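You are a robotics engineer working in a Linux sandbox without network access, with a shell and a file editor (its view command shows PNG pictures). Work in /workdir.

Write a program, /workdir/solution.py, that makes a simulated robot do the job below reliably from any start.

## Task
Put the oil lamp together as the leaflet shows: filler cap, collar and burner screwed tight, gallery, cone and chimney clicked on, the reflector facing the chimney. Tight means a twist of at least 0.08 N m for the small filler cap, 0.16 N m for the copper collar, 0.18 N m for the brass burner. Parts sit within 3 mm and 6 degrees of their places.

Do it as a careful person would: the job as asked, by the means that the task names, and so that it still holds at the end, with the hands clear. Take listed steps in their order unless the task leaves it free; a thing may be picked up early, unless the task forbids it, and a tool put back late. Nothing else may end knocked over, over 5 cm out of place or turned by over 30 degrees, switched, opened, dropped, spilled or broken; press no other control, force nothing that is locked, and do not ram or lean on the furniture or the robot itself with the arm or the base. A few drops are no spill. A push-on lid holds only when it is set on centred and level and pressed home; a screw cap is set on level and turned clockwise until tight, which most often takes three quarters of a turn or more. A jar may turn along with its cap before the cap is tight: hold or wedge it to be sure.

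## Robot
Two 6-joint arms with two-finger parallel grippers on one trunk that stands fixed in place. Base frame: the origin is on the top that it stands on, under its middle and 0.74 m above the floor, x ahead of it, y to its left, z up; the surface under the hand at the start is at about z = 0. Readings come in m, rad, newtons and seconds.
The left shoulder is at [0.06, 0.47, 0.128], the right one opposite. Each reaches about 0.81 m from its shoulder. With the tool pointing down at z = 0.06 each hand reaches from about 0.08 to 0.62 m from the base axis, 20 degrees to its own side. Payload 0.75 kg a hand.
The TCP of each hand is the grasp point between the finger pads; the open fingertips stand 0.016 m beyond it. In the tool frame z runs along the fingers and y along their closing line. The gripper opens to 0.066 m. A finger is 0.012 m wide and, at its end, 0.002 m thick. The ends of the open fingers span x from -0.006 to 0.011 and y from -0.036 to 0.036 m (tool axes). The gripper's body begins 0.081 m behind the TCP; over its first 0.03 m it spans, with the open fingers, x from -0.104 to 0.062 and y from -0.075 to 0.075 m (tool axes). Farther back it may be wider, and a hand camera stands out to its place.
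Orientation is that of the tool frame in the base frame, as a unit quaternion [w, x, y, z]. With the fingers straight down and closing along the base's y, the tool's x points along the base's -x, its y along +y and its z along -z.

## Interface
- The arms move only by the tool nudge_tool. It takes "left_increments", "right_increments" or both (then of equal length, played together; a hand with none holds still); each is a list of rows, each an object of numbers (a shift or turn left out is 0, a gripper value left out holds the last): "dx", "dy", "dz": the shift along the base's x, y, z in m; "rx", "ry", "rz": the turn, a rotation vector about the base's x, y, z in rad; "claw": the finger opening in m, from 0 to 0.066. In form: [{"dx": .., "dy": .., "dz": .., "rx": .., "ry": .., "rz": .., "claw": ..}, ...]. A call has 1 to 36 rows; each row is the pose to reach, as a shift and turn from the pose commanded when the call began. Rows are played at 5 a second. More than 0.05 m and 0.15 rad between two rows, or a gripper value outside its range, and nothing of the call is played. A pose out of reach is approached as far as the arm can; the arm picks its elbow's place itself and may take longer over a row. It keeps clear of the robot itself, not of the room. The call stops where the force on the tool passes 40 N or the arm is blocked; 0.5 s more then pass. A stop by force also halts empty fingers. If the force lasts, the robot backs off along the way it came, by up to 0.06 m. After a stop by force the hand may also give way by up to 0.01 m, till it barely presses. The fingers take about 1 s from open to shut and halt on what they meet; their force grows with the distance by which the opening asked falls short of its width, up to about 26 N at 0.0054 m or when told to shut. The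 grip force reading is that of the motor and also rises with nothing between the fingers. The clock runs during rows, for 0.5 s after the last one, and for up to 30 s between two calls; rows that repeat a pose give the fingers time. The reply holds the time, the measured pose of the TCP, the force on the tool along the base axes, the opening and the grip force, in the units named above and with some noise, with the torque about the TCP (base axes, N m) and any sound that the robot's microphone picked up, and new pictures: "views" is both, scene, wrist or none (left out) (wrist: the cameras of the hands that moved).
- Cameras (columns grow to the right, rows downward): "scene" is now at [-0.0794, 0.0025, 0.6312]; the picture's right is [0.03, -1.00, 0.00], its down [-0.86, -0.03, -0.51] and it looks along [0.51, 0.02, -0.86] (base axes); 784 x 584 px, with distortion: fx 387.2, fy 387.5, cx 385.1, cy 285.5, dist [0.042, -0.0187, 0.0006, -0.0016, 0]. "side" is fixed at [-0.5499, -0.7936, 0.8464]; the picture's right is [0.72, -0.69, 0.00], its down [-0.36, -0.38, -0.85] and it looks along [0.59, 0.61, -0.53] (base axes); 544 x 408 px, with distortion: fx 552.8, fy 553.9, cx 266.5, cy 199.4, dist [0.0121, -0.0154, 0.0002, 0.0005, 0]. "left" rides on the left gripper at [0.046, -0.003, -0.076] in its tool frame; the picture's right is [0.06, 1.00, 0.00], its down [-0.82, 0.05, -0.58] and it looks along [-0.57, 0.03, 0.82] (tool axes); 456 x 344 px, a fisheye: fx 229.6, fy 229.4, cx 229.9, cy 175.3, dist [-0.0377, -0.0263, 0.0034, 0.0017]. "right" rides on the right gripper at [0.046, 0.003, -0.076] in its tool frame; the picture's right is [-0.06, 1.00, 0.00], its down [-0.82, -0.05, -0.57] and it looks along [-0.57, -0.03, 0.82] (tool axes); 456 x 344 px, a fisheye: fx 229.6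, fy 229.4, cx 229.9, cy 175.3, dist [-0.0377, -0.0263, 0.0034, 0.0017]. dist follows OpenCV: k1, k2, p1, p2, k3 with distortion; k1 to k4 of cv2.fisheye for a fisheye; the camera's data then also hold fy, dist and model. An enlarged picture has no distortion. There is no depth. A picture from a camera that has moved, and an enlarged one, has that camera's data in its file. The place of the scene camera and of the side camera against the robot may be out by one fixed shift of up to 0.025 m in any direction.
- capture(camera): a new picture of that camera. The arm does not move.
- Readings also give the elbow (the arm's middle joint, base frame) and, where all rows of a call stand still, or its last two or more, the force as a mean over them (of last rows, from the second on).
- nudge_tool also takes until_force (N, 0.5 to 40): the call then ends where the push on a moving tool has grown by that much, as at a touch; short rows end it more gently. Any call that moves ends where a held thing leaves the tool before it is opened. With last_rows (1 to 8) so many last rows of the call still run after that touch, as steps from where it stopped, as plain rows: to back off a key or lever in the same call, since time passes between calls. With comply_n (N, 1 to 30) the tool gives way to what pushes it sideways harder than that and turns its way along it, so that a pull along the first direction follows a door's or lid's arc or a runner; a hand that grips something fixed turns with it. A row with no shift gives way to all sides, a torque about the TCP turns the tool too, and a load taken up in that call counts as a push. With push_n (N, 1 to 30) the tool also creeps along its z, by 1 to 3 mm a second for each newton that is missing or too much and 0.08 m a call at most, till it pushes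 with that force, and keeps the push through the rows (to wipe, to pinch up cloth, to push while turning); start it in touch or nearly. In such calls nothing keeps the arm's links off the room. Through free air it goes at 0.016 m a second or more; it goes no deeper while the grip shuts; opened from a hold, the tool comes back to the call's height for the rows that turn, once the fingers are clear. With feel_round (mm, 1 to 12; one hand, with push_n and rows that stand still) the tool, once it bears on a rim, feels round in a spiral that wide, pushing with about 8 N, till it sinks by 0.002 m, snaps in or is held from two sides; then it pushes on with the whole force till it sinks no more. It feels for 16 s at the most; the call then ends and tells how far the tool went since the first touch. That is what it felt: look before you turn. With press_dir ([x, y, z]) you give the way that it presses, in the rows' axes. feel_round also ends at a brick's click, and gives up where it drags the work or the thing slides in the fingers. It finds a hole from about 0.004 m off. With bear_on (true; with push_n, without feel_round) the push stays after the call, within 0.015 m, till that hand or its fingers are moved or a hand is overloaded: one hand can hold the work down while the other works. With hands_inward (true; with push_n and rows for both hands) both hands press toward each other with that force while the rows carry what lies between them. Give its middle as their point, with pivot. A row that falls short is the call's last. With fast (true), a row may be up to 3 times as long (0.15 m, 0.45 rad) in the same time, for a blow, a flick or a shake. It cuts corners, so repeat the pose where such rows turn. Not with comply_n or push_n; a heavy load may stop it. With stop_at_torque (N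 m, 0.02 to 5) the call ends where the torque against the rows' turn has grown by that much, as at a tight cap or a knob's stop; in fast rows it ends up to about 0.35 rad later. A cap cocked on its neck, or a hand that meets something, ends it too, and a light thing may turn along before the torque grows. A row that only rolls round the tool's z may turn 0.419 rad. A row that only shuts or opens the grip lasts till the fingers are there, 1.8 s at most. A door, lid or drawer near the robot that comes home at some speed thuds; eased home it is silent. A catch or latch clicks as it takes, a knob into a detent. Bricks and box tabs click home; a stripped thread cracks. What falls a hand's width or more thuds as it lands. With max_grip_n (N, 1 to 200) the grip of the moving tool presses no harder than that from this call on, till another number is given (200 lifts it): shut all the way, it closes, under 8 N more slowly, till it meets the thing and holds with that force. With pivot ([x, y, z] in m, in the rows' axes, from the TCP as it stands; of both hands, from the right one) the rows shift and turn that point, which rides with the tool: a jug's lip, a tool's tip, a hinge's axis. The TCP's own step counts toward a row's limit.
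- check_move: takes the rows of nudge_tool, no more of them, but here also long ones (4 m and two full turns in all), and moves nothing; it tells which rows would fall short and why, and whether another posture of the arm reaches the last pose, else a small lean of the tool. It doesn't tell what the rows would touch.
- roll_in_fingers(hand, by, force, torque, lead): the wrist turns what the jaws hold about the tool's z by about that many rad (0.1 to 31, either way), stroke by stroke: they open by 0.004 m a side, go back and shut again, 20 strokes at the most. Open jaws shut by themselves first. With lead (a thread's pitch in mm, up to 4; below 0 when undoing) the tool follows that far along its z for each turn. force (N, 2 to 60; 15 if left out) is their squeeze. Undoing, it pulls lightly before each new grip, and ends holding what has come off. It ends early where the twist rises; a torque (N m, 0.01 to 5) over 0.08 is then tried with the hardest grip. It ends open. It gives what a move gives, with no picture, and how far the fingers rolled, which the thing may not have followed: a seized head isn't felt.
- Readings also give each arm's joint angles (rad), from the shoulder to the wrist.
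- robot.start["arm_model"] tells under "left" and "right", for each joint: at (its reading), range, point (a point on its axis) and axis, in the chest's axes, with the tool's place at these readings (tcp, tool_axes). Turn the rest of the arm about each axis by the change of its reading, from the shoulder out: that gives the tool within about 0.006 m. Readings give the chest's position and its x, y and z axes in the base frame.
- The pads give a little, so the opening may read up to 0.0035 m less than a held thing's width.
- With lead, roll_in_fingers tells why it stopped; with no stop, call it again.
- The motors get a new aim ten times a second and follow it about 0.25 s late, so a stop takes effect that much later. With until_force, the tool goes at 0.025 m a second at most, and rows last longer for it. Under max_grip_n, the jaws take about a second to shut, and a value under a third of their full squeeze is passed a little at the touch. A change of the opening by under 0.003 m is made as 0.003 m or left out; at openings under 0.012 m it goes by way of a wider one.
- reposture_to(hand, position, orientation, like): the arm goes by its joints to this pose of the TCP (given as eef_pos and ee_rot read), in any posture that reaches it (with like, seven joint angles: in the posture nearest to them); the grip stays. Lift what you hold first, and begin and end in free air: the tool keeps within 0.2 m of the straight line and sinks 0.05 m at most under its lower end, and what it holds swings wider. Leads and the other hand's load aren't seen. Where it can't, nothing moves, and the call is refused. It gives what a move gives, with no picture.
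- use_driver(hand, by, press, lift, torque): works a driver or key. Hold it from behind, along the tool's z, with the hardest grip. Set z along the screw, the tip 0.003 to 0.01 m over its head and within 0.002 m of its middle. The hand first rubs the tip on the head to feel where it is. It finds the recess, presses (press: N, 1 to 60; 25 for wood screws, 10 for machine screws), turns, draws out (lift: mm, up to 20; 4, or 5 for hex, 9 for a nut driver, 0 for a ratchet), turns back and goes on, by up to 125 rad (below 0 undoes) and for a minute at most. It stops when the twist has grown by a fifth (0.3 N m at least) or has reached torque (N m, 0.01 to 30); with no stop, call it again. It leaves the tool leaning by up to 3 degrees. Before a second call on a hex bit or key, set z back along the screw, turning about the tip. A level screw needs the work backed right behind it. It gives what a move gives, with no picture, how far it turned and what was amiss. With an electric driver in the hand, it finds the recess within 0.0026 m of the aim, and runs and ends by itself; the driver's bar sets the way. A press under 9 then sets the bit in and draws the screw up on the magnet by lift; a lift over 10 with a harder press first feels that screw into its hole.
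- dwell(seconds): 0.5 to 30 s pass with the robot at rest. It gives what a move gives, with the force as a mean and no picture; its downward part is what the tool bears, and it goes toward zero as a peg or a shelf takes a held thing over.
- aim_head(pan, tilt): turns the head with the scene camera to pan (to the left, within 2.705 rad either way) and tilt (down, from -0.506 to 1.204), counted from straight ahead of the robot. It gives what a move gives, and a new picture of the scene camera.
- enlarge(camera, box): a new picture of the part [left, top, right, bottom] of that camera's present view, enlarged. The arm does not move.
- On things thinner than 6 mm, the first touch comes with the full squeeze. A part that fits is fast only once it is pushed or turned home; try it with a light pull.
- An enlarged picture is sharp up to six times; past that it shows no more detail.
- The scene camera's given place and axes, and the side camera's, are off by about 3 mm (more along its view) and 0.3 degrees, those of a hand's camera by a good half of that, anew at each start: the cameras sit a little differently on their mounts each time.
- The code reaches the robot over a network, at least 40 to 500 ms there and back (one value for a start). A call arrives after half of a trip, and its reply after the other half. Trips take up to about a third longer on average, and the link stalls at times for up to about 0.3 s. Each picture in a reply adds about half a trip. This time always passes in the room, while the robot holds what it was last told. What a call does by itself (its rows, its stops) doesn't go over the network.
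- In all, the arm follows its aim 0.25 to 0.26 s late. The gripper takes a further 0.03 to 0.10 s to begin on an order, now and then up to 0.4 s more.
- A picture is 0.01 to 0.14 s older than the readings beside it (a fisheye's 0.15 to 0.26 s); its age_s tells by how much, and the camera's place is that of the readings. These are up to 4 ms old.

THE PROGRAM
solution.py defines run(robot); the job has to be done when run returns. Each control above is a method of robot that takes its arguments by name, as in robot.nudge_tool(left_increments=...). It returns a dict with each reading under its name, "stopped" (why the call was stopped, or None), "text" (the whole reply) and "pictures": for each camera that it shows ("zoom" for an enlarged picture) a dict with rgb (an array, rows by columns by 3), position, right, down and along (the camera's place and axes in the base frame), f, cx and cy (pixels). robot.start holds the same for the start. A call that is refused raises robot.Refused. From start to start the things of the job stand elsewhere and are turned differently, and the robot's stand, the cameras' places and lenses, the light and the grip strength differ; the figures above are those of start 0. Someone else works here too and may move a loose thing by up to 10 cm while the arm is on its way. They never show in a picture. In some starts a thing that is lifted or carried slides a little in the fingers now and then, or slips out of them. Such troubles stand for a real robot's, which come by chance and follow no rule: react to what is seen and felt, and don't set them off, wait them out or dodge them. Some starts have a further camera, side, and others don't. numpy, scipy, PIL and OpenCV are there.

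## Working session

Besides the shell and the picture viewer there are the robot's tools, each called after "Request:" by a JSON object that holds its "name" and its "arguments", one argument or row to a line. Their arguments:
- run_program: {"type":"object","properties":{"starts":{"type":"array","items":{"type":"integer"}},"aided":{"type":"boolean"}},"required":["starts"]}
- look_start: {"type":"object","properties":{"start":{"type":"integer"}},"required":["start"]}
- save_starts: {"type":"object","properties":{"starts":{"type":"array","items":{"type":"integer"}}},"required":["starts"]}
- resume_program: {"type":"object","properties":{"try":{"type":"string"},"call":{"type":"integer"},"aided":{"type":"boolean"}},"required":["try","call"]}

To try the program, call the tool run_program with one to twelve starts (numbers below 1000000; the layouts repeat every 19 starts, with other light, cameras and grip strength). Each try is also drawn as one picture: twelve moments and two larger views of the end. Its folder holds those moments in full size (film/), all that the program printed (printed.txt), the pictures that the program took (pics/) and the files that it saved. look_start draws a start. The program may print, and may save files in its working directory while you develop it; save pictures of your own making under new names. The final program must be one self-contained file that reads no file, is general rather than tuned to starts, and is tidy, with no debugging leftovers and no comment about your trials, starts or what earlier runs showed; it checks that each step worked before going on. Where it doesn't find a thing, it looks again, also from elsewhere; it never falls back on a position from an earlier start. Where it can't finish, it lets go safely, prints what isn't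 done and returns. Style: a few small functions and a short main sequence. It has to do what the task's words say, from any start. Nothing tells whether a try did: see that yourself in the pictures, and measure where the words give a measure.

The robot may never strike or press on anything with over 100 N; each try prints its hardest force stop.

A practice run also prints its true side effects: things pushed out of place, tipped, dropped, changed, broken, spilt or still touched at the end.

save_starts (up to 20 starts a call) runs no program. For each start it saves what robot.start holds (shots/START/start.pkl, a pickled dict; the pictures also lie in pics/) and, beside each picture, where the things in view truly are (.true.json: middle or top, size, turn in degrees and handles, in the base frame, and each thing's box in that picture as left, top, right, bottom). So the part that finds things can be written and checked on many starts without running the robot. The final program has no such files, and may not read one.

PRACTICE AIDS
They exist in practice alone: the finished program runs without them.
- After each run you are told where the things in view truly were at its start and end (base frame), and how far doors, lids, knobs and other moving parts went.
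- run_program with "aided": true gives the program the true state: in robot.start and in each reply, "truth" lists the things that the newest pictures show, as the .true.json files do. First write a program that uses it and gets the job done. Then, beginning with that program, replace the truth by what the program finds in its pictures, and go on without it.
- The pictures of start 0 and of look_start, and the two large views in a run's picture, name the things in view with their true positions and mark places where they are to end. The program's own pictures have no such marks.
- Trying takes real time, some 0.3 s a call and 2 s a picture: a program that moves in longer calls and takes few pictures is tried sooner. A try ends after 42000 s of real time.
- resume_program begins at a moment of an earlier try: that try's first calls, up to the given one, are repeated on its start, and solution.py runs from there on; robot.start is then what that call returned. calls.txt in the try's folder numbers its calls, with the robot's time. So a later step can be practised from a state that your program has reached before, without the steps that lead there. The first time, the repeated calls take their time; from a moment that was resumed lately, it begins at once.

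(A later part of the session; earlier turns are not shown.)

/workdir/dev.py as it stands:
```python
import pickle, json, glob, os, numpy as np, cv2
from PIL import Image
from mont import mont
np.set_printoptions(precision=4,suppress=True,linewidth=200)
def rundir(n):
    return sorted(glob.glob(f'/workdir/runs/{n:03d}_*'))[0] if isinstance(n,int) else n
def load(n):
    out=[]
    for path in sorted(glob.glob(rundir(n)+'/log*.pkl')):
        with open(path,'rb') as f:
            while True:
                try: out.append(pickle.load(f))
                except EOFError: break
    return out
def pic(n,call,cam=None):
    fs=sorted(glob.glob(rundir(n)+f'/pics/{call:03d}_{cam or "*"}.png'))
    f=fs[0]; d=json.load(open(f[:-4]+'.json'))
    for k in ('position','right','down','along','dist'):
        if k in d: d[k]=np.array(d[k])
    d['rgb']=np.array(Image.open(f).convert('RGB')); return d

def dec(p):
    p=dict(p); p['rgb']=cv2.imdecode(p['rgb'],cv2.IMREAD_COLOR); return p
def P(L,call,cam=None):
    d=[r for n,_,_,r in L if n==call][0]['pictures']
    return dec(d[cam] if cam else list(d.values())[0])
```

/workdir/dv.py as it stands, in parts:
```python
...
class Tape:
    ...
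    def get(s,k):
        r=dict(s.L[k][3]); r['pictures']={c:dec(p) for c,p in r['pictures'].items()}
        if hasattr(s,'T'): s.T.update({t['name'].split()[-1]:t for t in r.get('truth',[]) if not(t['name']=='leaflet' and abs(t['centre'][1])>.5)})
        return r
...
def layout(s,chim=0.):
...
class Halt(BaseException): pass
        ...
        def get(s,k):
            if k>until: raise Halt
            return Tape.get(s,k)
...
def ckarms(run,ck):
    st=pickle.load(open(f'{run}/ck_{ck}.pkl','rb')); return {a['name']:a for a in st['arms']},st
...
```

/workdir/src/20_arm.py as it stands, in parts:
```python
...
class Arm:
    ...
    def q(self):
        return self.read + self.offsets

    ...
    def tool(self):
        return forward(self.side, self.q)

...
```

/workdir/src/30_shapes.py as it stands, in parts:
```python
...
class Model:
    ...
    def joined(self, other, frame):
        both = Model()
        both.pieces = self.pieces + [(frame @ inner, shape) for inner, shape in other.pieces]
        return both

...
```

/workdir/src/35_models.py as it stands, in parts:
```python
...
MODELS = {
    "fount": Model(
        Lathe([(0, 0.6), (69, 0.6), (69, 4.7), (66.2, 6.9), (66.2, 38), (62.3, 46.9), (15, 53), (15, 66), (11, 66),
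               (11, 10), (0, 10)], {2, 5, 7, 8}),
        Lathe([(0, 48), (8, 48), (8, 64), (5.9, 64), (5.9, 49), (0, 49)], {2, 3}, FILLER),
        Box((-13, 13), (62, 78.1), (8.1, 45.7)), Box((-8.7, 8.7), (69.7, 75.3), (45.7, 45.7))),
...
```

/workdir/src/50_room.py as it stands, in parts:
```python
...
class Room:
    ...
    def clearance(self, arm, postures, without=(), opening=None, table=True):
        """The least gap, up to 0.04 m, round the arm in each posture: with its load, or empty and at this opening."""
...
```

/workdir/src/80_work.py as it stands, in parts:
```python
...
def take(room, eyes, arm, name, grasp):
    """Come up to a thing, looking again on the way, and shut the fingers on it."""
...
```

```bash
cd /workdir && cat src/80_work.py
```

```text
# ---------------------------------------------------------------- handling

SEEN_FROM_HAND = np.array([0.01, 0.01, 0.003, 0.012, 0.012, 0.08])
LAMP_FROM_HAND = np.array([0.005, 0.005, 0.004, 0.012, 0.012, 0.05])
WEIGHT_DROOP = 0.009
ALONG_PADS = np.array([1, 0, 1, 0, 1, 0])
IN_OTHER_HAND = np.array([0.006, 0.006, 0.006, 0.04, 0.04, 0.04])
IN_SOCKET = np.array([0.001, 0.001, 0.001, 0.03, 0.03, 0.02])
IN_FINGERS = np.array([0.003, 0.003, 0.003, 0.08, 0.08, 0.08])


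def locate(room, eyes, arm, name, guess, reach, turns=(0,)):
    """Where a thing is, as this hand's camera sees it. turns are degrees about its own axis that are worth trying."""
    model, others, in_air = room.model(name), room.screens(name), room.holder_of(name) is not None
    doubt = IN_OTHER_HAND if in_air else SEEN_FROM_HAND * (3 if name in SLANTED else 1)
    picture = eyes.close_up(arm, apply(guess, [0, 0, model.ball[0][2]]), model.ball[1] + size(model.ball[0][:2]) + reach)
    if name in room.in_holder:
        both = model.joined(MODELS["holder"], inv(IN_HOLDER[name]))
        guess = best_fit(both, picture, [guess], reach, SEEN_FROM_HAND, room.things(name, "holder", "leaflet")).frame
        doubt, reach = IN_SOCKET, 0.001
    fit = best_fit(model, picture, [guess @ turn(z=degrees * DEG) for degrees in turns], reach, doubt, others, level=not in_air)
    note("locate", name, fit.match, change(fit.frame, guess) * [1e3, 1e3, 1e3, 57, 57, 57])
    keep("locate", [picture], [(model, fit.frame)], others)
    if fit.match < 0.45:
        raise Trouble(f"the {name} is not where it was")
    return fit.frame


def take(room, eyes, arm, name, grasp):
    """Come up to a thing, looking again on the way, and shut the fingers on it."""
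    frame = room.frame_of(name)
    room.move(arm, frame @ grasp @ BACK_OFF, claw=spare_opening(name))
    for back, reach, turns in ((0.03, 0.015, range(-60, 61, 4) if name == "burner" else [0]), (0.018, 0.006, [0])):
        frame = locate(room, eyes, arm, name, frame, reach, turns)
        tool = frame @ grasp
        arm.settle(tool @ shift(z=-back), (0, 0, Finger.TIP), tool[:3, 2], 1.2 * MM)
    arm.advance(tool, tool[:3, 2], 0.005)
    short = apply(inv(arm.tool), tool[:3, 3])[2]
    if short > 0.008:
        raise Trouble(f"the fingers do not get round the {name}")
    if short > 0.002 and -arm.force @ tool[:3, 2] < 10:
        arm.advance(tool @ shift(z=short), tool[:3, 2])
    note("at grasp", change(tool, arm.tool)[:3] * 1000, arm.force)
    arm.grip(0)
    note("grip", name, arm.opening)
    if not -6.5 < arm.opening / MM - PARTS[name].width < 2 and not (name == "reflector" and grasp[2, 3] > 0.12):
        raise Trouble(f"the fingers did not shut on the {name}")
    arm.load = name, changed(np.eye(4), change(inv(arm.tool) @ tool, np.eye(4)) * ALONG_PADS) @ inv(grasp)
    room.places.pop(name, None)


def hand_over(room, eyes, giver):
    """Pass the held part to the other hand, which is returned."""
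    (name, held), taker = giver.load, room.other(giver)
    way = way_to_hand_over(room, giver, name, inv(held))
    if not way:
        put_back(room, giver)
        raise Trouble(f"no hand can bring the {name} to the lamp")
    room.move(giver, way[0] @ inv(held))
    check_hold(room, eyes, giver)
    take(room, eyes, taker, name, way[1])
    giver.load = None
    giver.grip(giver.opening + 0.016)
    giver.back_off()
    room.park(giver)
    return taker


def let_go(room, arm):
    """Open the fingers and draw them back."""
    arm.press(3)
    name, held = arm.load
    frame = arm.tool @ held
    arm.grip(min(arm.opening + 0.016, spare_opening(name)))
    room.places[name] = standing(*frame[:2, 3], heading(frame), frame[2, 3]) if lean(frame) < 0.3 else frame
    arm.load = None
    arm.back_off()


def put_down(room, arm, frame):
    tool = frame @ inv(arm.load[1])
    room.move(arm, shift(z=0.05) @ tool)
    arm.settle(shift(z=0.04) @ tool, within=1.5 * MM)
    arm.advance(tool)
    let_go(room, arm)


def put_back(room, arm):
    """Set the held part down where it came from, or else in a free place."""
    name, grasp, frame = arm.load[0], inv(arm.load[1]), room.came_from
    if rate(room, arm, [frame @ grasp], name, ()) is None:
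        frame = next(spots_for(room, arm, name, grasp, [np.eye(4)]), frame)
    put_down(room, arm, frame)


def place_fount(room, eyes):
    """Move the fount, just clear of the table and of what lies in its way, to where both hands can work on it."""
    goal, height = work_place(room)
    here = room.places["fount"]
    note("fount to", goal[:2, 3], heading(goal) / DEG, "from", here[:2, 3], heading(here) / DEG, height)
    if size(change(goal, here)[:2]) < 0.012 and abs(change(goal, here)[5]) < 10 * DEG:
        return
    for _, arm, grasp in ways_to_pick(room, "fount"):
        way = [changed(here, change(goal, here) * k) @ grasp for k in np.linspace(0, 1, 8)]
        if rate(room, arm, way + [way[-1] @ BACK_OFF], "fount", ()) is not None:
            take(room, eyes, arm, "fount", grasp)
            arm.lift(height + WEIGHT_DROOP)
            show(arm, "lifted")
            arm.glide(shift(z=height + WEIGHT_DROOP) @ goal @ inv(arm.load[1]), 0.006)
            show(arm, "slid")
            arm.advance(shift(z=-0.002) @ goal @ inv(arm.load[1]))
            show(arm, "down")
            let_go(room, arm)
            return
    raise Trouble("no hand can move the fount")


def fit_in_fingers(arm, pictures, others):
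    """Fit the held part, which may have slid or swung between the pads."""
    name, held = arm.load
    model, guess = MODELS[name], arm.tool @ held
    fits = [Fit(model, pictures, guess, IN_FINGERS, others)]
    if fits[0].match < 0.7:
        swung = [arm.tool @ turn(y=degrees * DEG) @ held for degrees in range(-40, 41, 4)]
        fits += [Fit(model, pictures, guess, 3 * IN_FINGERS, others, start)
                 for picture in (pictures[0], pictures[-1]) for start in picture.best_turns(model, swung, 0.015, others, False)[:3]]
    return max(fits, key=lambda fit: fit.support)


def check_hold(room, eyes, arm):
    """See with the hand's own camera how the part lies in its fingers."""
    name = arm.load[0]
    middle, radius = MODELS[name].ball
    picture = eyes.close_up(arm, apply(room.frame_of(name), middle), radius + 0.015)
    fit = fit_in_fingers(arm, [picture], [])
    note("HOLD", fit.match, change(inv(arm.tool) @ fit.frame, arm.load[1]) * [1e3, 1e3, 1e3, 57, 57, 57]); keep("hold", [picture], [(MODELS[name], fit.frame)], [])
    if fit.match > 0.45:
        arm.load = name, inv(arm.tool) @ fit.frame


def post_lookouts(room, eyes, arm, own_view):
    """Choose two views of the work. That of the holding hand may be one of them, unless its load hides the lamp."""
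    name, lamp = arm.load[0], room.places["fount"]
    shown = eyes.develop(arm, arm.lens).lines(room.lamp, lamp, [(MODELS[name], room.frame_of(name))])[0]
    own = [(arm, None)] if own_view and len(shown) > 120 else []
    room.lookouts = own + lookouts(room, room.other(arm), (lamp @ PARTS[name].at(PARTS[name].top))[:3, 3], 2 - len(own))


def watch(room, eyes, arm):
    """Measure the held part against the lamp, in two views."""
    name, held = arm.load
    model, part, lamp = MODELS[name], arm.tool @ held, room.places["fount"]
    others, pictures = [(model, part)] + room.screens("fount"), []
    for viewer, q in sorted(room.lookouts, key=lambda view: 0 if view[1] is None else size(view[0].q - view[1])):
        if q is not None and size(viewer.q - q) > 0.1:
            viewer.travel(room.route(viewer, q))
        foot = apply(lamp, [0, 0, 0.04])
        views = [eyes.close_up(viewer, (foot + part[:3, 3]) / 2, 0.075)]
        if name in SLANTED:
            views.append(eyes.close_up(viewer, apply(part, model.ball[0]), model.ball[1]))
        start = views[0].slide(room.lamp, lamp, 0.012, others, level=viewer is arm)[0]
        fit = Fit(room.lamp, views[:1], lamp, LAMP_FROM_HAND, others, start)
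        note("  lamp", viewer.name, fit.match, change(fit.frame, lamp) * [1e3, 1e3, 1e3, 57, 57, 57])
        if fit.match < 0.5:
            keep("watch", views, [(model, part), (room.lamp, fit.frame)], [])
            raise Trouble("the lamp is not where it was")
        lamp = fit.frame if viewer is arm else lamp
        pictures += [eyes.develop(viewer, view.data, lamp @ inv(fit.frame)) for view in views]
    fit = fit_in_fingers(arm, pictures, [(room.lamp, lamp), (fingers(arm.opening), arm.tool)])
    note("  part", fit.match, "moved", change(inv(arm.tool) @ fit.frame, held) * [1e3, 1e3, 1e3, 57, 57, 57], "on lamp",
         change(inv(lamp @ PARTS[name].over) @ fit.frame, np.eye(4))[:3] * 1e3, lean(inv(lamp) @ fit.frame) / DEG)
    keep("watch", pictures, [(model, fit.frame), (room.lamp, lamp)], [])
    if fit.match < 0.4:
        raise Trouble(f"the {name} is not in the fingers as it was")
    arm.load = name, inv(arm.tool) @ fit.frame
    room.places["fount"] = lamp


def on_lamp(room, arm):
    """The held part's frame, counted from the lamp's foot under its place."""
    name, held = arm.load
    return inv(room.places["fount"] @ PARTS[name].over) @ arm.tool @ held


def held_at(room, arm, height):
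    """The frame in which the held part should be at this height over its place."""
    name = arm.load[0]
    return room.places["fount"] @ PARTS[name].at(height) @ turn(z=0 if name == "reflector" else heading(on_lamp(room, arm)))


def height_on_lamp(room, arm):
    return on_lamp(room, arm)[2, 3] / MM


def line_up(room, eyes, arm, height, within):
    """Hold the part upright over its place, and correct till the cameras show it there."""
    shank = shift(z=PARTS[arm.load[0]].shank * MM)
    for _ in range(3):
        arm.settle(held_at(room, arm, height) @ inv(arm.load[1]), (arm.load[1] @ shank)[:3, 3], within=0.7 * within)
        watch(room, eyes, arm)
        miss = change(arm.tool @ arm.load[1] @ shank, held_at(room, arm, height) @ shank)
        if size(miss[:2]) < within and size(miss[3:5]) < 1.5 * DEG:
            return


def lower(room, arm, height):
    """Lower the part in short steps, till it is at this height or something stops it."""
    start, axes, shank = height_on_lamp(room, arm), arm.tool[:3, :3], PARTS[arm.load[0]].shank * MM * UP
    for goal in np.linspace(start, height, int((start - height - 2) / 13) + 2)[1:] if start > height + 2 else ():
        arm.advance(pose(apply(held_at(room, arm, goal), shank) - axes @ apply(arm.load[1], shank), axes))
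        note("   lower", goal, on_lamp(room, arm)[:3, 3] * 1000, arm.force)
        if height_on_lamp(room, arm) > goal + 4:
            return


def insert(room, eyes, arm):
    """Line the part up over the lamp and again just over its narrow place, and lower it. Returns whether it went in."""
    part = PARTS[arm.load[0]]
    for _ in range(3):
        if not part.gate - 4 < height_on_lamp(room, arm) < part.gate + 3:
            line_up(room, eyes, arm, part.top + 9, 1.5 * MM)
            lower(room, arm, part.gate + 9)
        if height_on_lamp(room, arm) < part.gate + 15:
            line_up(room, eyes, arm, part.gate + 4, 0.8 * MM)
            lower(room, arm, part.rest - 3)
            watch(room, eyes, arm)
        if height_on_lamp(room, arm) < min(part.rest + 4, part.gate - 3) and lean(on_lamp(room, arm)) < 4 * DEG:
            return True
    return False


def raise_off_lamp(room, arm):
    frame = on_lamp(room, arm)
    rise = PARTS[arm.load[0]].top * MM + HOVER - frame[2, 3]
    if size(frame[:2, 3]) < 0.03 and rise > 0.005:
        arm.lift(rise)


def grasp_for_stroke(room, arm, name):
    """The upright grasp that leaves the wrist the longest clockwise turn."""
    frame = room.places[name]
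    upright = [(grasp, inverse(arm.side, frame @ grasp)) for grasp in grasps(name, frame) if grasp[2, 2] < -0.999]
    return max(((grasp, q) for grasp, q in upright if q is not None), key=lambda way: arm.side * way[1][5])[0]


def turned_back(room, eyes, arm, name):
    """Whether the part lags behind the turn that the fingers made, which shows on the burner's knob."""
    left_at = room.places[name]
    room.places[name] = locate(room, eyes, arm, name, left_at, 0.008, range(-12, 100, 4) if name == "burner" else [0])
    return wrap(heading(room.places[name]) - heading(left_at)) > 8 * DEG


def is_seated(room, eyes, arm, name):
    lamp = locate(room, eyes, arm, "fount", room.places["fount"], 0.015, range(-30, 11, 4))
    note("SEAT", name, (inv(lamp) @ room.places[name])[2, 3] / MM - PARTS[name].seat)
    return (inv(lamp) @ room.places[name])[2, 3] / MM < PARTS[name].seat + 3


def screw_tight(room, eyes, arm, name):
    """Run the part down its thread, then twist it slowly, bearing on it so that the fount stays put."""
    last_turns = []
    for _ in range(12):
        take(room, eyes, arm, name, grasp_for_stroke(room, arm, name))
        if last_turns:
            arm.press(last_turns.pop(0))
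            show(arm, "pressed")
            tight = not arm.twist(0.7, 0.03, stop_at_torque=1.5 * PARTS[name].twist + 0.03)
        else:
            arm.press(4)
            tight = False
            if not arm.twist(arm.wrist_room(1), 0.14, stop_at_torque=0.06):
                last_turns = [8, 14, 20]
        show(arm, "twisted")
        let_go(room, arm)
        arm.restate()
        tr(room.robot, name, "fount")
        lags = (tight or name == "burner") and turned_back(room, eyes, arm, name)
        if tight:
            if not lags and is_seated(room, eyes, arm, name):
                return
            last_turns = []
    raise Trouble(f"the {name} does not get tight")


def pressing_pose(room, arm, name):
    """The tool's axes for pressing on the part: upright, or leaning as little as its reach allows."""
    tips = apply(room.places[name], [0, 0, PARTS[name].push[1] * MM])
    above = 2 * MODELS[name].ball[0][2] - PARTS[name].push[1] * MM + 0.02
    ways = []
    for spin, slant in product(np.arange(0, 360, 15) * DEG, np.array([0, -10, 10, -20, 20, -30, 30]) * DEG):
        tool = pose(tips) @ turn(z=spin) @ turn(y=np.pi + slant) @ shift(z=-Finger.TIP)
        rating = rate(room, arm, [tool, shift(z=above) @ tool], name, ("fount",))
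        if rating is not None:
            ways.append((rating - 0.8 * abs(slant), tool, above))
    if not ways:
        raise Trouble(f"the {arm.name} hand cannot press on the {name}")
    return max(ways, key=lambda way: way[0])[1:]


def push_home(room, eyes, arm, name):
    """Set the fingertips on the part and press harder and harder till it clicks."""
    opening, height = PARTS[name].push
    tool, above = pressing_pose(room, arm, name)
    note("press slant", 180 - lean(tool) / DEG)
    room.move(arm, shift(z=above) @ tool, claw=opening * MM)
    for rise in (above - 0.005, 0.013):
        room.places[name] = locate(room, eyes, arm, name, room.places[name], 0.008)
        tool = pose(apply(room.places[name], [0, 0, height * MM]), tool[:3, :3]) @ shift(z=-Finger.TIP)
        arm.settle(shift(z=rise) @ tool, (0, 0, Finger.TIP))
    arm.advance(shift(z=-0.003) @ tool); show(arm, "touch")
    for newtons in (10, 15, 20, 24, 28, 31, 33, 33):
        if not room.clicked:
            arm.press(newtons); show(arm, newtons)
    arm.press(3)
    arm.grip(arm.opening + 0.008)
    arm.lift(above)
    if not room.clicked:
        raise Trouble(f"the {name} does not click")
```

```bash
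cd /workdir && cat src/90_main.py; cat src/20_arm.py
```

```text
# ---------------------------------------------------------------- the steps

def look_around(room, eyes, name):
    """Search for a thing with the hands' cameras. Returns whether it was found."""
    for (x, y), arm in product(((0.36, 0.1), (0.1, 0.16), (0.34, 0.42)), room.arms):
        with suppress(Trouble):
            for q in varied_views(room, arm, np.array([x, y * arm.side, 0]), 2):
                arm.travel(room.route(arm, q))
                if not eyes.search([name], arm):
                    room.park()
                    return True
        room.park()
    return False


def look_closer(room, eyes, name):
    """Make sure, from several sides, which way round a small part has fallen."""
    model, others = MODELS[name], room.things(name, "leaflet")
    middle = apply(room.places[name], model.ball[0])
    arm, sightings, frames = room.nearer(middle), [], []
    for q in varied_views(room, arm, middle, 4):
        arm.travel(room.route(arm, q))
        if seen := eyes.examine(arm, name, standing(*middle[:2])):
            sightings.append(seen[1])
            centred = pose(-apply(seen[0].frame, model.ball[0]) * [1, 1, 0]) @ seen[0].frame
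            frames += [standing(*middle[:2], yaw) @ centred for yaw in (0, np.pi)]
    room.park(arm)
    if frames:
        room.places[name] = max(frames, key=lambda frame: sum(
            best_fit(model, picture, [frame], 0.018, SEEN_FROM_HAND, others).support for picture in sightings))


def find_on_lamp(room, eyes, name):
    """Look for the part at its place. One that sits askew does not count as set on, and so is picked up again."""
    frame = eyes.confirm(None, name, room.places["fount"] @ PARTS[name].at(PARTS[name].seat))
    if frame is not None:
        room.places[name], room.set_on = frame, name if lean(frame) < 5 * DEG else None
    return frame is not None


def survey(room, eyes, part):
    """With the hands out of the way, find everything that is neither held nor fast. The fount and this part have to show."""
    room.park()
    room.places.pop(room.set_on, None)
    missing = eyes.search([name for name in LOOKS if name not in (room.set_on, *room.mounted) and not room.holder_of(name)])
    note("missing", missing)
    if "fount" in missing and not look_around(room, eyes, "fount"):
        raise Trouble("the fount is not to be seen")
    if room.set_on == part and not find_on_lamp(room, eyes, part):
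        room.set_on = None
        missing.append(part)
    if part in missing and part != "fount":
        room.upset.add(part)
        if eyes.search([part]) and not find_on_lamp(room, eyes, part) and not look_around(room, eyes, part):
            raise Trouble(f"the {part} is not to be seen")


def lift_out(room, eyes, arm, name, grasp):
    room.came_from = room.places[name]
    take(room, eyes, arm, name, grasp)
    height = lift_for(room, name)
    room.in_holder.discard(name)
    arm.lift(height)


def pick_up(room, eyes, name):
    """Lift the part, if need be after laying it elsewhere. Returns the arm that holds it."""
    for _ in range(2):
        if name not in room.places:
            survey(room, eyes, name)
        if name not in SLANTED and lean(room.places[name]) > 0.6:
            with suppress(Trouble):
                look_closer(room, eyes, name)
        if planned := plan(room, name):
            arm, grasp = planned
            note("PICK", name, arm.name, slant_of(grasp) / DEG)
            lift_out(room, eyes, arm, name, grasp)
            return arm
        arm, grasp, frame = way_to_move(room, name)
        note("MOVE", name, frame[:3, 3])
        lift_out(room, eyes, arm, name, grasp)
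        put_down(room, arm, frame)
        survey(room, eyes, name)
    raise Trouble(f"no hand can take the {name}")


def put_on(room, eyes, arm):
    """Set the held part on the lamp, with the other hand watching. Where it sticks, try it turned a little."""
    name = arm.load[0]
    check_hold(room, eyes, arm)
    if not way_to_put(room, arm, name, inv(arm.load[1])):
        arm = hand_over(room, eyes, arm)
    part, watcher = PARTS[name], room.other(arm)
    watcher.grip(OPEN)
    arm.clicked = watcher.clicked = False
    for first_spin in (0, 8, 15, 4, 12):
        if way := way_to_put(room, arm, name, inv(arm.load[1]), first_spin):
            room.move(arm, room.places["fount"] @ part.at(part.top + HOVER / MM) @ turn(z=way[1]) @ inv(arm.load[1]))
            post_lookouts(room, eyes, arm, own_view=first_spin in (0, 15) and name not in ("chimney", "reflector"))
            watch(room, eyes, arm)
            if insert(room, eyes, arm):
                room.set_on = name
                return let_go(room, arm)
            raise_off_lamp(room, arm)
            room.park(watcher)
    raise Trouble(f"the {name} does not go in")


def fasten(room, eyes, name):
    part = PARTS[name]
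    arm = room.nearer(room.places[name][:3, 3])
    room.park(room.other(arm))
    if part.twist:
        screw_tight(room, eyes, arm, name)
    elif part.push and not room.clicked:
        push_home(room, eyes, arm, name)


def fit_part(room, eyes, name):
    """One try at a step of the leaflet, from wherever the last try left off."""
    if room.set_on != name:
        put_on(room, eyes, room.holder_of(name) or pick_up(room, eyes, name))
        tr(room.robot, name, "fount")
    fasten(room, eyes, name)
    survey(room, eyes, name)
    if room.set_on != name:
        raise Trouble(f"the {name} is not on the lamp")
    frame = inv(room.places["fount"]) @ room.places[name]
    room.mounted[name] = PARTS[name].at(PARTS[name].seat) @ turn(z=heading(frame))
    room.lamp, room.set_on = room.lamp.joined(MODELS[name], room.mounted[name]), None
    del room.places[name]


def get_clear(room, arm):
    arm.restate()
    if arm.load and arm.load[0] in (room.set_on, "fount"):
        let_go(room, arm)
    elif arm.load:
        raise_off_lamp(room, arm)
    elif (back := inverse(arm.side, arm.tool @ BACK_OFF, 0.02)) is not None:
        here, there = room.clearance(arm, [arm.q, back])
        if here < 0.03 and there >= min(here, 0.01):
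            arm.grip(max(arm.opening + 0.016, 0.03))
            arm.back_off()


def withdraw(room):
    """After trouble, take the hands off what they were working at."""
    for arm in room.arms:
        with suppress(Trouble, room.robot.Refused):
            get_clear(room, arm)


def keep_trying(room, eyes, step, name, tries=6):
    for attempt in range(tries):
        try:
            if attempt:
                room.upset.add(name)
                withdraw(room)
                survey(room, eyes, name)
            return step(room, eyes, name)
        except (Trouble, room.robot.Refused) as trouble:
            print(f"{name}: {trouble}")
            note("TROUBLE", name, trouble)
    raise Trouble(f"the step with the {name} failed {tries} times")


def set_out(room, eyes, name):
    place_fount(room, eyes)
    survey(room, eyes, name)


def give_up(room):
    """Set down what a hand still holds, and take the hands away."""
    withdraw(room)
    for arm in sorted(room.arms, key=lambda arm: arm.load is not None):
        with suppress(Trouble, room.robot.Refused):
            if arm.load:
                put_back(room, arm)
            room.park(arm)


def run(robot):
    room = Room(robot)
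    eyes = Eyes(room)
    try:
        keep_trying(room, eyes, calibrate, "fount")
        keep_trying(room, eyes, set_out, "fount")
        for name in ORDER:
            keep_trying(room, eyes, fit_part, name)
        print("The lamp is put together.")
    except Trouble as trouble:
        give_up(room)
        print(f"Stopped: {trouble}. Not done: {', '.join(name for name in ORDER if name not in room.mounted)}.")


# ---------------------------------------------------------------- the arms

OPEN = 0.066
BACK_OFF = shift(z=-0.05)
SAG = np.array([0, 2.3, 2.3, 12, 5, 0]) * 1e-3           # rad of droop for each N m of load
DEAD_BAND = np.array([2.7, 12, 7, 3, 2.7, 5]) * 1e-3     # rad that a joint trails its command by friction
RUN_UP = np.array([9, 36, 32, 9, 20, 12]) * 1e-3         # rad that surely take a joint through its friction
GIVE = np.array([12.5, 3.8, 3.7, 24, 13.5, 110]) * 1e-3  # rad that a joint yields to each N m


class Arm:
    """One arm. Its poses are true ones: the readings with the calibrated joint offsets added."""

    def __init__(self, robot, name):
        self.robot, self.name, self.side = robot, name, 1 if name == "left" else -1
        self.offsets = np.zeros(6)
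        self.bias = np.zeros(6)          # what the commands have lately needed beyond the known droop
        self.way = np.zeros(6)           # the side from which each joint came at the last exact move
        self.clicked = False             # whether a click has been heard since this was last cleared
        self.take(robot.start)
        self.command = self.aim_for(self.q)
        self.lens = robot.start["pictures"][name]
        self.mount = inv(self.tool) @ camera_frame(self.lens)
        self.load = None                 # the name of the held thing and its frame in the tool's

    def take(self, reply):
        self.reply = reply
        self.angles = list(reply[self.name + "_joint angles"])
        angles = np.delete(self.angles, 2)
        miss = np.r_[reply[self.name + "_eef_pos"] - forward(self.side, angles)[:3, 3], 0, 0, 0]
        rows = jacobian(self.side, angles)[:3]
        self.read = angles + rows.T @ np.linalg.solve(rows @ rows.T + 0.01 * np.eye(3), miss[:3])
        self.opening = reply[self.name + "_opening"]
        self.force = np.array(reply.get(self.name + "_mean force", reply[self.name + "_force"]))
        self.moment = np.array(reply[self.name + "_moment"])
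        self.clicked |= any(sound in str(reply.get("heard")) for sound in ("snap", "click"))

    @property
    def q(self):
        return self.read + self.offsets

    @property
    def tool(self):
        return forward(self.side, self.q)

    def aim_for(self, q):
        """The command that takes the joints to q, friction aside."""
        return q - self.offsets - SAG * gravity_load(self.side, q) + self.bias

    def play(self, commands, claw=None, may_stop=False, **options):
        """Send joint commands as rows. Returns whether all of them were played."""
        commands, done = list(commands), True
        while commands and done:
            batch, commands = commands[:36], commands[36:]
            start = forward(self.side, self.command)
            rows = [dict(zip(("dx", "dy", "dz", "rx", "ry", "rz"), change(forward(self.side, q), start).tolist()))
                    for q in batch]
            if claw is not None:
                rows = [dict(row, claw=float(claw)) for row in rows]
            self.take(self.robot.nudge_tool(**{self.name + "_increments": rows}, **options))
            self.command = batch[-1]
            done = self.reply["stopped"] is None and not any("out of reach" in key for key in self.reply)
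        if not done:
            self.command = self.read.copy()
            if "left the tool" in str(self.reply["stopped"]):
                self.load, may_stop = None, False
            if not may_stop:
                raise Trouble(f"the {self.name} hand was stopped: {self.reply['stopped'] or 'out of reach'}")
        return done

    def restate(self):
        """Give the motors their command outright: at first, and after a stop, it is known only roughly."""
        tool = forward(self.side, self.command)
        self.take(self.robot.reposture_to(hand=self.name, position=tool[:3, 3].tolist(), like=self.angles,
                                          orientation=np.roll(Rotation.from_matrix(tool[:3, :3]).as_quat(), 1).tolist()))

    def ramp(self, start, end, step):
        """Joint commands from start to end, with the tool going step metres a row at most."""
        count = 1
        while True:
            path = [start + (end - start) * k / count for k in range(count + 1)]
            tools = [forward(self.side, q) for q in path]
            moves = np.array([change(b, a) for a, b in zip(tools, tools[1:])])
            need = max(np.linalg.norm(moves[:, :3], axis=1).max() / step, np.linalg.norm(moves[:, 3:], axis=1).max() / 0.14)
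            if need <= 1:
                return path[1:]
            count = max(count + 1, int(count * need))

    def joints_for(self, tool):
        q = inverse(self.side, tool, margin=0.02)
        if q is None:
            raise Trouble(f"the {self.name} arm does not reach a pose")
        return q

    def settle(self, tool, point=(0, 0, 0), onward=-UP, within=0.7 * MM):
        """Go exactly to a pose. Each joint comes in the way that it will go onward, so its friction stays the same."""
        q = self.joints_for(tool)
        rates = np.linalg.solve(jacobian(self.side, q), np.r_[onward, 0, 0, 0])
        self.way = np.where(rates < -0.15, -1, 1)
        run_up = self.way * np.maximum(0.016 * np.abs(rates), RUN_UP)
        for gain in (0.8, 0.6, 0.5, 0.4):
            end = self.aim_for(q) + self.way * DEAD_BAND
            self.play(self.ramp(self.command, end - run_up, 0.008) + [end - k * run_up for k in (1, 0.8, 0.6, 0.45, 0.3, 0.15, 0, 0)])
            self.bias += gain * (q - self.q)
            miss = apply(tool, point) - apply(self.tool, point)
            note("   settle", miss * 1000)
            if size(miss - 0.7 * (miss @ onward) * onward) < within:
                return

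    def advance(self, tool, onward=-UP, step=0.003):
        """Go along a straight line to a pose. What stops the hand meets a push of about a newton a millimetre."""
        length = change(tool, self.tool)[:3] @ onward
        path = [self.joints_for(pose(-left * onward) @ tool) for left in np.linspace(length, 0, int(abs(length) / step) + 2)]
        rates = (path[-1] - path[0]) / (abs(length) + 1e-6)
        self.way = np.where(np.abs(rates) > 0.15, np.sign(rates), self.way)
        commands = [self.aim_for(q) + self.way * DEAD_BAND for q in path[1:]]
        self.play(self.ramp(self.command, commands[0], 1.5 * step) + commands[1:] + commands[-1:])

    def press(self, newtons):
        """Bear straight down on what the hand holds or touches, and ease every other push off it."""
        excess = np.r_[self.force - newtons * UP, self.moment]
        end = self.command + GIVE * (jacobian(self.side, self.q).T @ excess)
        self.play(self.ramp(self.command, end, 0.004) + [end] * 3)

    def wrist_room(self, way):
        """How far the wrist can still roll, clockwise (1) or back (-1)."""
        return JOINT_HIGH[5] - 0.12 + way * self.side * self.read[5]

    def twist(self, angle, step, **options):
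        """Roll the wrist, clockwise as the hand looks. Returns whether it got there."""
        count, steps = int(abs(angle) / step) + 1, np.eye(6)[5] * -self.side * angle
        return self.play([self.command + steps * k / count for k in range(1, count + 1)], may_stop=True, **options)

    def lift(self, height):
        self.advance(shift(z=height) @ self.tool, UP, 0.005)

    def back_off(self):
        self.advance(self.tool @ BACK_OFF, -self.tool[:3, 2], 0.007)

    def glide(self, tool, step=0.02):
        """Go to a pose in a straight line."""
        start, way = self.tool, change(tool, self.tool)
        count = int(max(size(way[:3]) / 0.02, size(way[3:]) / 0.14)) + 1
        self.travel([self.joints_for(changed(start, way * k / count)) for k in range(1, count + 1)], step)

    def travel(self, waypoints, step=0.04, **options):
        """Go through free air by way of these joint angles."""
        path, start = [], self.command
        for q in waypoints:
            end = self.aim_for(q)
            path, start = path + self.ramp(start, end, step), end
        self.play(path + [start], **options)

    def grip(self, width):
        self.play([self.command] * 2, claw=min(width, OPEN))
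```

```bash
cd /workdir && grep -v "settle" runs/058_start153/notes.txt | sed -n '/^#84[0-9]/,$p' | cut -c1-200 | head -40; tail -12 runs/058_start153/calls.txt | cut -c1-200; ls runs/058_start153 | grep -v "^k" ; cat exp/log.py; cat exp/e20.py; cat dv.py
```

```text
#840   lamp right 0.754 [-1.03 -0.43 -1.67  0.14  0.34  0.32]
#840 TROUBLE reflector there is no free way for the right arm
#845 TROUBLE reflector there is no free way for the right arm
#847 TROUBLE reflector there is no free way for the right arm
#849 TROUBLE reflector there is no free way for the right arm
#851 TROUBLE reflector there is no free way for the right arm
#853 TROUBLE reflector there is no free way for the right arm
852 1845.0 s reposture_to
853 1845.9 s reposture_to
854 1850.7 s reposture_to
855 1851.5 s reposture_to
856 1861.1 s nudge_tool
857 1863.5 s nudge_tool
858 1867.2 s nudge_tool
859 1868.7 s nudge_tool
860 1869.9 s nudge_tool
861 1872.3 s nudge_tool
862 1878.2 s nudge_tool
863 1879.1 s reposture_to
calls.txt
ck_burner.pkl
ck_calib.pkl
ck_cap.pkl
ck_chimney.pkl
ck_collar.pkl
ck_cone.pkl
ck_fount.pkl
ck_gallery.pkl
ck_wick.pkl
film
film.png
log_00.pkl
log_01.pkl
log_02.pkl
log_03.pkl
notes.txt
pics
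printed.txt
solution.py


import pickle, base64, time
np.set_printoptions(precision=2,suppress=True,linewidth=200)
CKPT=None
class Log:
    def __init__(s,robot):
        s.r=robot; s.start=robot.start; s.Refused=robot.Refused; s.n=0; s.T={}; _robot[0]=s
        s.f=open('log_00.pkl','wb'); s.k=0; s.save('start',{},robot.start)
    def save(s,name,kw,rep):
        d=dict(rep); s.last=rep
        if 'truth' in rep:
            s.T.update({t['name'].split()[-1]:t for t in rep['truth'] if not(t['name']=='leaflet' and abs(t['centre'][1])>.5)})
        d['pictures']={c:{k:(v if k!='rgb' else cv2.imencode('.png',v)[1]) for k,v in p.items()} for c,p in rep.get('pictures',{}).items()}
        if s.f.tell()>3e7: s.k+=1; s.f=open(f'log_{s.k:02d}.pkl','wb')
        pickle.dump((s.n,name,kw,d),s.f); s.f.flush()
        if name=='nudge_tool':
            ex={k:v for k,v in rep.items() if not k.startswith(('left_','right_','chest','head')) and k not in('text','truth','pictures','time_s') and v is not None and 'joints allow' not in k and k!='stops so far'}
            if ex: note('!!',str({k:v for k,v in ex.items() if not k.startswith('stopped in')})[:120])
    def __getattr__(s,name):
        fn=getattr(s.r,name)
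        def call(**kw):
            s.n+=1
            rep=fn(**kw); s.save(name,kw,rep); return rep
        return call
def show(A,t=''):
    r=A.reply; n=A.name
    note(t,'p',A.tool[:3,3]*1000,'F',A.force,'M',A.moment,'op',A.opening,'q6 %.3f'%A.read[5])
def tr(robot,*names):
    if not robot.T: return
    for n in names: t=robot.T[n]; note('   T',n,t['centre'],t['yaw'],t['tilt'],{k:v for k,v in t.items() if k not in('name','centre','yaw','tilt','size','foot_top_z')} or '')
def small(d): return dict(d,rgb=d['rgb'].shape)
def big(d): return dict(d,rgb=np.zeros(d['rgb'],np.uint8))
def ckpt(room,eyes,tag,**more):
    st=dict(n=_robot[0].n,more=more,room={k:v for k,v in vars(room).items() if k not in("robot","arms","lamp","lookouts")},eyes=dict(head=small(eyes.head),head_frame=eyes.head_frame),
      arms=[{k:(small(v) if k=='lens' else v) for k,v in vars(a).items() if k not in('robot','reply')} for a in room.arms])
    pickle.dump(st,open(f'ck_{tag}.pkl','wb')); note('CKPT',tag)
def restore(robot):
    st=pickle.loads(base64.b64decode(CKPT)); robot.n=st['n']
    room=Room.__new__(Room); room.set_on=None; room.upset=set(); room.lookouts=[]; vars(room).update(st['room']); room.robot=robot; room.arms=[]
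    for d in st['arms']:
        a=Arm.__new__(Arm); vars(a).update(d); a.robot=robot; a.lens=big(d['lens']); a.reply={}; a.clicked=getattr(a,'clicked',False); room.arms.append(a)
    room.lamp=MODELS['fount']
    for n,f in room.mounted.items(): f[2,3]=PARTS[n].seat*MM; room.lamp=room.lamp.joined(MODELS[n],f)
    eyes=Eyes.__new__(Eyes); eyes.calibrated=True; eyes.room=room; eyes.robot=robot; eyes.head=big(st['eyes']['head']); eyes.head_frame=st['eyes']['head_frame']
    return room,eyes,st['more']
_keep_trying=keep_trying; _run=run
def keep_trying(room,eyes,step,name,tries=6):
    _keep_trying(room,eyes,step,name,tries); tr(room.robot,name,'fount'); ckpt(room,eyes,'calib' if step is calibrate else name)
def run(robot):
    robot=Log(robot)
    if not CKPT: return _run(robot)
    room,eyes,more=restore(robot)
    for a in room.arms: a.take(robot.start) if a.name+'_force' in robot.start else None
    survey(room,eyes,'fount')
    try:
        for name in ORDER:
            if name not in room.mounted:
                if 'before' in globals(): before(room,eyes,name)
                keep_trying(room,eyes,fit_part,name)
        print('DONE')
    except Trouble as t: give_up(room); print('GAVE UP',t)
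"""dev helpers on top of the final sources"""
from dev import *
import glob as _g
for _f in sorted(_g.glob('/workdir/src/*.py')): exec(compile(open(_f).read(),_f,'exec'))
from exp.base import truth
np.set_printoptions(precision=2,suppress=True,linewidth=200)
def draw(p,items,k=1.,crop=True,others=()):
    im=cv2.resize(p.data['rgb'],None,fx=k,fy=k,interpolation=cv2.INTER_CUBIC); Q=[]
    im=np.ascontiguousarray(im)
    for (m,f),col in zip(items,[(0,255,0),(255,0,255),(0,255,255),(255,255,0)]*4):
        q=(p.project(apply(f,p.lines(m,f,others)[0]))+.5)*k-.5; Q.append(q)
        for x,y in q: cv2.circle(im,(int(round(x*8)),int(round(y*8))),5,col,-1,cv2.LINE_AA,3)
    q=np.concatenate(Q)
    if crop and len(q):
        lo=np.maximum(q.min(0).astype(int)-15,0); hi=q.max(0).astype(int)+15; im=im[lo[1]:hi[1],lo[0]:hi[0]]
    return im
def fitsize(im,s=330):
    k=s/max(im.shape[:2]); return cv2.resize(im,None,fx=k,fy=k,interpolation=cv2.INTER_AREA if k<1 else cv2.INTER_CUBIC)
def drawfit(p,items,s=330,others=()):
    return fitsize(draw(p,items,min(6,s/max(draw(p,items,1,others=others).shape[:2])),others=others),s)
def dims(make,D,free,obs,reaches,dsig=2.):
    """obs: list of [picture, frame, doubt, others]; refines D (mm) and frames"""
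    D=dict(D); D0=dict(D); nf=len(free); G=lambda d:make(type('G',(),d)); g0=[o[1].copy() for o in obs]
    for reach in reaches:
        m=G(D); ms=[G(dict(D,**{n:D[n]+.01})) for n in free]; H=np.zeros((nf+6*len(obs),)*2); g=np.zeros(len(H)); st=[]
        for k,(p,f,doubt,others) in enumerate(obs):
            eye=apply(inv(f),p.eye); allp=m.edges(eye)[0]; pts,tan=p.lines(m,f,others)
            idx=[np.argmin(((allp-q)**2).sum(1)) for q in pts]
            F=Fit.__new__(Fit); F.frame=f; sl,off,con=F.measure(p,pts,tan,reach)
            J=np.zeros((len(pts),len(H))); s=slice(nf+6*k,nf+6*k+6); J[:,s]=sl
            for a,m2 in enumerate(ms):
                e=m2.edges(eye)[0]
                if len(e)==len(allp): J[:,a]=(((e[idx]-pts)@f[:3,:3].T)*sl[:,:3]).sum(1)/.01
            sg=max(.5,reach/4); w=np.clip((con-.03)/.1,0,1)/(sg**2+off**2)
            H+=J.T@(J*w[:,None]); g+=J.T@(w*off); st.append(np.mean((abs(off)<1.2)&(con>.04)))
            pr=1/np.array(doubt)**2; H[s,s]+=np.diag(pr); g[s]-=pr*change(f,g0[k])
        for a,n in enumerate(free): H[a,a]+=1/dsig**2; g[a]-=(D[n]-D0[n])/dsig**2
        x=np.linalg.solve(H,g)
        for a,n in enumerate(free): D[n]+=x[a]
        for k,o in enumerate(obs): o[1]=changed(o[1],x[nf+6*k:][:6])
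    sd=np.sqrt(np.diag(np.linalg.inv(H)))
    print(', '.join(f'{n}={D[n]:.2f}' +(f'({sd[a]:.1f})' if sd[a]>.15 else '') for a,n in enumerate(free))); print('match',np.round(st,2))
    return D,G(D)
OFF={'left':np.array([-1.05,0.04,-0.12,1.05,1.87,-0.65])*DEG,'right':np.array([-1.25,0.32,0.02,1.45,1.54,-5.58])*DEG}
def handpic(L,k,hand):
    r=[r for n,_,_,r in L if n<=k and hand+'_eef_pos' in r][-1]; q=np.array(r[hand+'_joint angles'])[[0,1,3,4,5,6]]; s=1 if hand=='left' else -1
    d=P(L,k); return Picture(d,forward(s,q+OFF[hand])@inv(forward(s,q))@camera_frame(d))
SH=dict(zip((0,2,4,7,14,16),pickle.load(open('/workdir/sh.pkl','rb'))))
def scenepic(s,k):
    L=load(f'/workdir/runs/006_start{s}'); d=P(L,k); T=truth(L[0][3]); T.update(truth(L[3][3]))
    return Picture(d,pose(-SH[s])@camera_frame(d)),T
def tframe(t): return standing(t['centre'][0],t['centre'][1],t['yaw']*DEG)
def note(*a): print('  .',*[round(float(x),3) if isinstance(x,(float,np.floating)) else x for x in a])
class Replay:
    """stands in for the robot: overview from a log, zooms by upscaling"""
    def __init__(s,L,k):
        s.start=dict(L[0][3]); s.start['pictures']={c:dec(p) for c,p in L[0][3]['pictures'].items()}
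        s.last=[r for n,_,_,r in L if n<=k and 'left_eef_pos' in r][-1]; s.pic=P(L,k,'scene')
        s.T={t['name'].split()[-1]:t for r in (L[0][3],L[k][3]) for t in r.get('truth',[]) if not(t['name']=='leaflet' and abs(t['centre'][1])>.5)}
    def capture(s,camera): return {'pictures':{'scene':s.pic}}
    def enlarge(s,camera,box):
        d=dict(s.pic); k=784/(box[2]-box[0]); z=dict(d,f=d['f']*k,cx=(d['cx']-box[0]+.5)*k-.5,cy=(d['cy']-box[1]+.5)*k-.5,fy=d['fy']*k)
        z['rgb']=cv2.resize(d['rgb'][box[1]:box[3],box[0]:box[2]],None,fx=k,fy=k,interpolation=cv2.INTER_CUBIC)
        return {'pictures':{'zoom':z}}
def replay(run,k=3):
    r=Replay(load(run),k); room=Room(r)
    for a in room.arms: a.take(r.last)
    return r,room,Eyes(room)
CEN={'fount':(0,.0047,0),'leaflet':(0,.093,0),'chimney':(0,0,.075),'reflector':(0,-.0045,.09)}
def cmp(T,room):
    for n,f in room.places.items():
        if n in T and n not in('wick','reflector'):
            t=T[n]; print(n,np.round((apply(f,CEN.get(n,(0,0,0)))[:2]-t['centre'][:2])*1000).astype(int),round(wrap(heading(f)-t['yaw']*DEG)/DEG) if n in('fount','leaflet','holder') else '',end='; ')
    print()
class Tape:
    """plays a log back, whatever is asked"""
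    class Refused(Exception): pass
    def __init__(s,run,k=0):
        s.L=load(run); s.L=[s.L[0]]*(s.L[1][0]-1)+s.L; s.n=k; s.start=s.get(0); s.T={}
    def get(s,k):
        r=dict(s.L[k][3]); r['pictures']={c:dec(p) for c,p in r['pictures'].items()}
        if hasattr(s,'T'): s.T.update({t['name'].split()[-1]:t for t in r.get('truth',[]) if not(t['name']=='leaflet' and abs(t['centre'][1])>.5)})
        return r
    def __getattr__(s,name):
        if name=='T': raise AttributeError
        def call(**kw):
            s.n+=1
            if s.n>=len(s.L) or s.L[s.n][1]!=name: raise EOFError(f'tape differs at {s.n}: {name}')
            return s.get(s.n)
        return call
TR=pickle.load(open('/workdir/truth0.pkl','rb'))
def layout(s,chim=0.):
    global _R
    if '_R' not in globals(): _R=Replay(load('runs/021_start11'),3)
    room=Room(_R)
    for a in room.arms: a.take(_R.last)
    for n,t in TR[s].items():
        if n in('wick','reflector'): continue
        room.places[n]=tframe(t)@inv(pose(CEN.get(n,(0,0,0)))) if n!='chimney' else standing(*t['centre'][:2],chim)@LAID_OUT["chimney"][0]
    room.places.update({p:room.places['holder']@IN_HOLDER[p] for p in IN_HOLDER})
    return room
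def keep(*a): pass
class Halt(BaseException): pass
def rerun(run,ck,until):
    """replays a try from a checkpoint with the code that ran then; returns its globals, room and eyes at call until"""
    import base64,os
    G={'__name__':'sol'}; src=open(f'{run}/solution.py').read() if os.path.exists(f'{run}/solution.py') else open(f'/workdir/hist/{run.split("/")[-1][:3]}.py').read()
    src=src.replace("open('notes.txt','w')","open('/tmp/notes.txt','w')")
    import types,sys; M=types.ModuleType('sol'); sys.modules['sol']=M; G=M.__dict__; exec(compile(src,'sol','exec'),G); G['keep']=lambda *a:None; G['ckpt']=lambda *a,**k:None
    b=open(f'{run}/ck_{ck}.pkl','rb').read(); G['CKPT']=base64.b64encode(b)
    class T(Tape):
        def get(s,k):
            if k>until: raise Halt
            return Tape.get(s,k)
    r=T(run,pickle.loads(b)['n']); r.T={'x':0} if 'truth' in r.start else {}; G['_robot'][0]=r; G['tr']=lambda *a:None
    room,eyes,_=G['restore'](r)
    for a in room.arms: a.take([x for n,_,_,x in r.L if n<=r.n and 'left_eef_pos' in x][-1])
    try:
        if not room.mounted and ck=='calib': G['keep_trying'](room,eyes,G['set_out'],'fount'); G['tr'](r)
        for name in list(G['PARTS'])[1:]:
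            if name not in room.mounted: G['keep_trying'](room,eyes,G['fit_part'],name,4); G['tr'](r)
    except Halt: pass
    return G,room,eyes,r
def ckarms(run,ck):
    st=pickle.load(open(f'{run}/ck_{ck}.pkl','rb')); return {a['name']:a for a in st['arms']},st
def toolat(L,k,a):
    h=a['name']; r=[r for n,_,_,r in L if n<=k and h+'_eef_pos' in r][-1]
    return forward(a['side'],np.array(r[h+'_joint angles'])[[0,1,3,4,5,6]]+a['offsets']),r[h+'_opening']
def entry(L,k): return [e for e in L if e[0]==k][0]
def zoomat(L,k,A,st=None):
    cam=entry(L,k)[2]['camera']; d=dec(list(entry(L,k)[3]['pictures'].values())[0])
    if cam=='scene': return Picture(d,st['eyes']['head_frame'])
    t,o=toolat(L,k,A[cam]); return Picture(d,t@A[cam]['mount'],[apply(t,s.skin()) for _,s in hand(o).pieces[-2:]])
```

```bash
cd /workdir && cat > t30.py <<'EOF'
from dv import *
run='runs/058_start153'
A,st=ckarms(run,'chimney'); L=load(run)
room=layout(0); vars(room).update(st['room'])
for n,f in room.mounted.items(): room.lamp=room.lamp.joined(MODELS[n],f)
for k in (829,833,837,840,845,847,853):
    r=[r for n,_,_,r in L if n<=k and 'left_eef_pos' in r][-1]
    for a in room.arms: a.offsets=A[a.name]['offsets']; a.take(r)
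    room.places.pop('reflector',None)
    R=room.arms[1]
    print(k,[(a.q.round(2),a.tool[:3,3].round(3)) for a in room.arms], room.clearance(R,[R.q])*1000)
print({n:f[:3,3].round(3) for n,f in room.places.items()})
for n,name,kw,r in L:
    if 828<=n<=863: print(n,name,r.get('stopped'),[k for k in kw][:2], len(kw.get('right_increments',kw.get('left_increments',[]))))
EOF
python t30.py; cat runs/058_start153/printed.txt | tail
```

```text
829 [(array([ 0.47,  0.28,  1.66,  0.41,  1.77, -2.53]), array([0.31, 0.26, 0.14])), (array([-0.24, -0.48,  1.81, -0.  ,  1.8 ,  0.01]), array([ 0.26, -0.52,  0.29]))] [40.]
833 [(array([ 0.8 ,  0.16,  1.83,  0.8 ,  1.25, -1.85]), array([0.23, 0.1 , 0.14])), (array([ 0.98,  0.12,  2.  ,  0.47,  0.65, -1.07]), array([ 0.25, -0.08,  0.09]))] [40.]
837 [(array([ 0.8 ,  0.16,  1.83,  0.8 ,  1.25, -1.85]), array([0.23, 0.1 , 0.14])), (array([ 2.11,  0.99,  0.75, -1.39,  1.6 , -2.57]), array([-0.06,  0.12,  0.16]))] [30.]
840 [(array([ 0.81,  0.18,  1.86,  0.79,  1.21, -1.89]), array([0.23, 0.1 , 0.13])), (array([ 2.11,  0.99,  0.75, -1.4 ,  1.6 , -2.57]), array([-0.06,  0.12,  0.16]))] [30.13]
845 [(array([-0.24, -0.47,  1.81,  0.  ,  1.81,  0.01]), array([0.26, 0.52, 0.29])), (array([ 2.11,  1.  ,  0.74, -1.4 ,  1.6 , -2.58]), array([-0.06,  0.12,  0.15]))] [32.12]
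847 [(array([-0.24, -0.47,  1.81,  0.  ,  1.81,  0.01]), array([0.26, 0.52, 0.29])), (array([ 2.11,  1.  ,  0.74, -1.4 ,  1.6 , -2.58]), array([-0.06,  0.12,  0.15]))] [32.12]
853 [(array([-0.24, -0.47,  1.81,  0.  ,  1.81,  0.01]), array([0.26, 0.52, 0.29])), (array([ 2.11,  1.  ,  0.74, -1.4 ,  1.6 , -2.58]), array([-0.06,  0.12,  0.15]))] [32.09]
{'fount': array([0.17, 0.05, 0.  ]), 'leaflet': array([0.39, 0.1 , 0.  ]), 'holder': array([0.3 , 0.29, 0.  ])}
828 enlarge None ['camera', 'box'] 0
829 nudge_tool None ['right_increments'] 2
830 nudge_tool None ['left_increments'] 7
831 nudge_tool None ['right_increments'] 19
832 enlarge None ['camera', 'box'] 0
833 enlarge None ['camera', 'box'] 0
834 nudge_tool None ['right_increments'] 36
835 nudge_tool None ['right_increments'] 5
836 enlarge None ['camera', 'box'] 0
837 enlarge None ['camera', 'box'] 0
838 nudge_tool None ['left_increments'] 9
839 enlarge None ['camera', 'box'] 0
840 enlarge None ['camera', 'box'] 0
841 reposture_to None ['hand', 'position'] 0
842 nudge_tool None ['left_increments'] 7
843 reposture_to None ['hand', 'position'] 0
844 nudge_tool None ['left_increments'] 24
845 reposture_to None ['hand', 'position'] 0
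846 reposture_to None ['hand', 'position'] 0
847 reposture_to None ['hand', 'position'] 0
848 reposture_to None ['hand', 'position'] 0
849 reposture_to None ['hand', 'position'] 0
850 reposture_to None ['hand', 'position'] 0
851 reposture_to None ['hand', 'position'] 0
852 reposture_to None ['hand', 'position'] 0
853 reposture_to None ['hand', 'position'] 0
854 reposture_to None ['hand', 'position'] 0
855 reposture_to None ['hand', 'position'] 0
856 nudge_tool None ['left_increments'] 26
857 nudge_tool None ['left_increments'] 9
858 nudge_tool None ['left_increments'] 15
859 nudge_tool None ['left_increments'] 4
860 nudge_tool None ['left_increments'] 2
861 nudge_tool None ['left_increments'] 9
862 nudge_tool None ['left_increments'] 26
863 reposture_to None ['hand', 'position'] 0
collar: the collar is not where it was
burner: the burner is not where it was
reflector: there is no free way for the right arm
reflector: there is no free way for the right arm
reflector: there is no free way for the right arm
reflector: there is no free way for the right arm
reflector: there is no free way for the right arm
reflector: there is no free way for the right arm
Stopped: the step with the reflector failed 6 times. Not done: reflector.
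```

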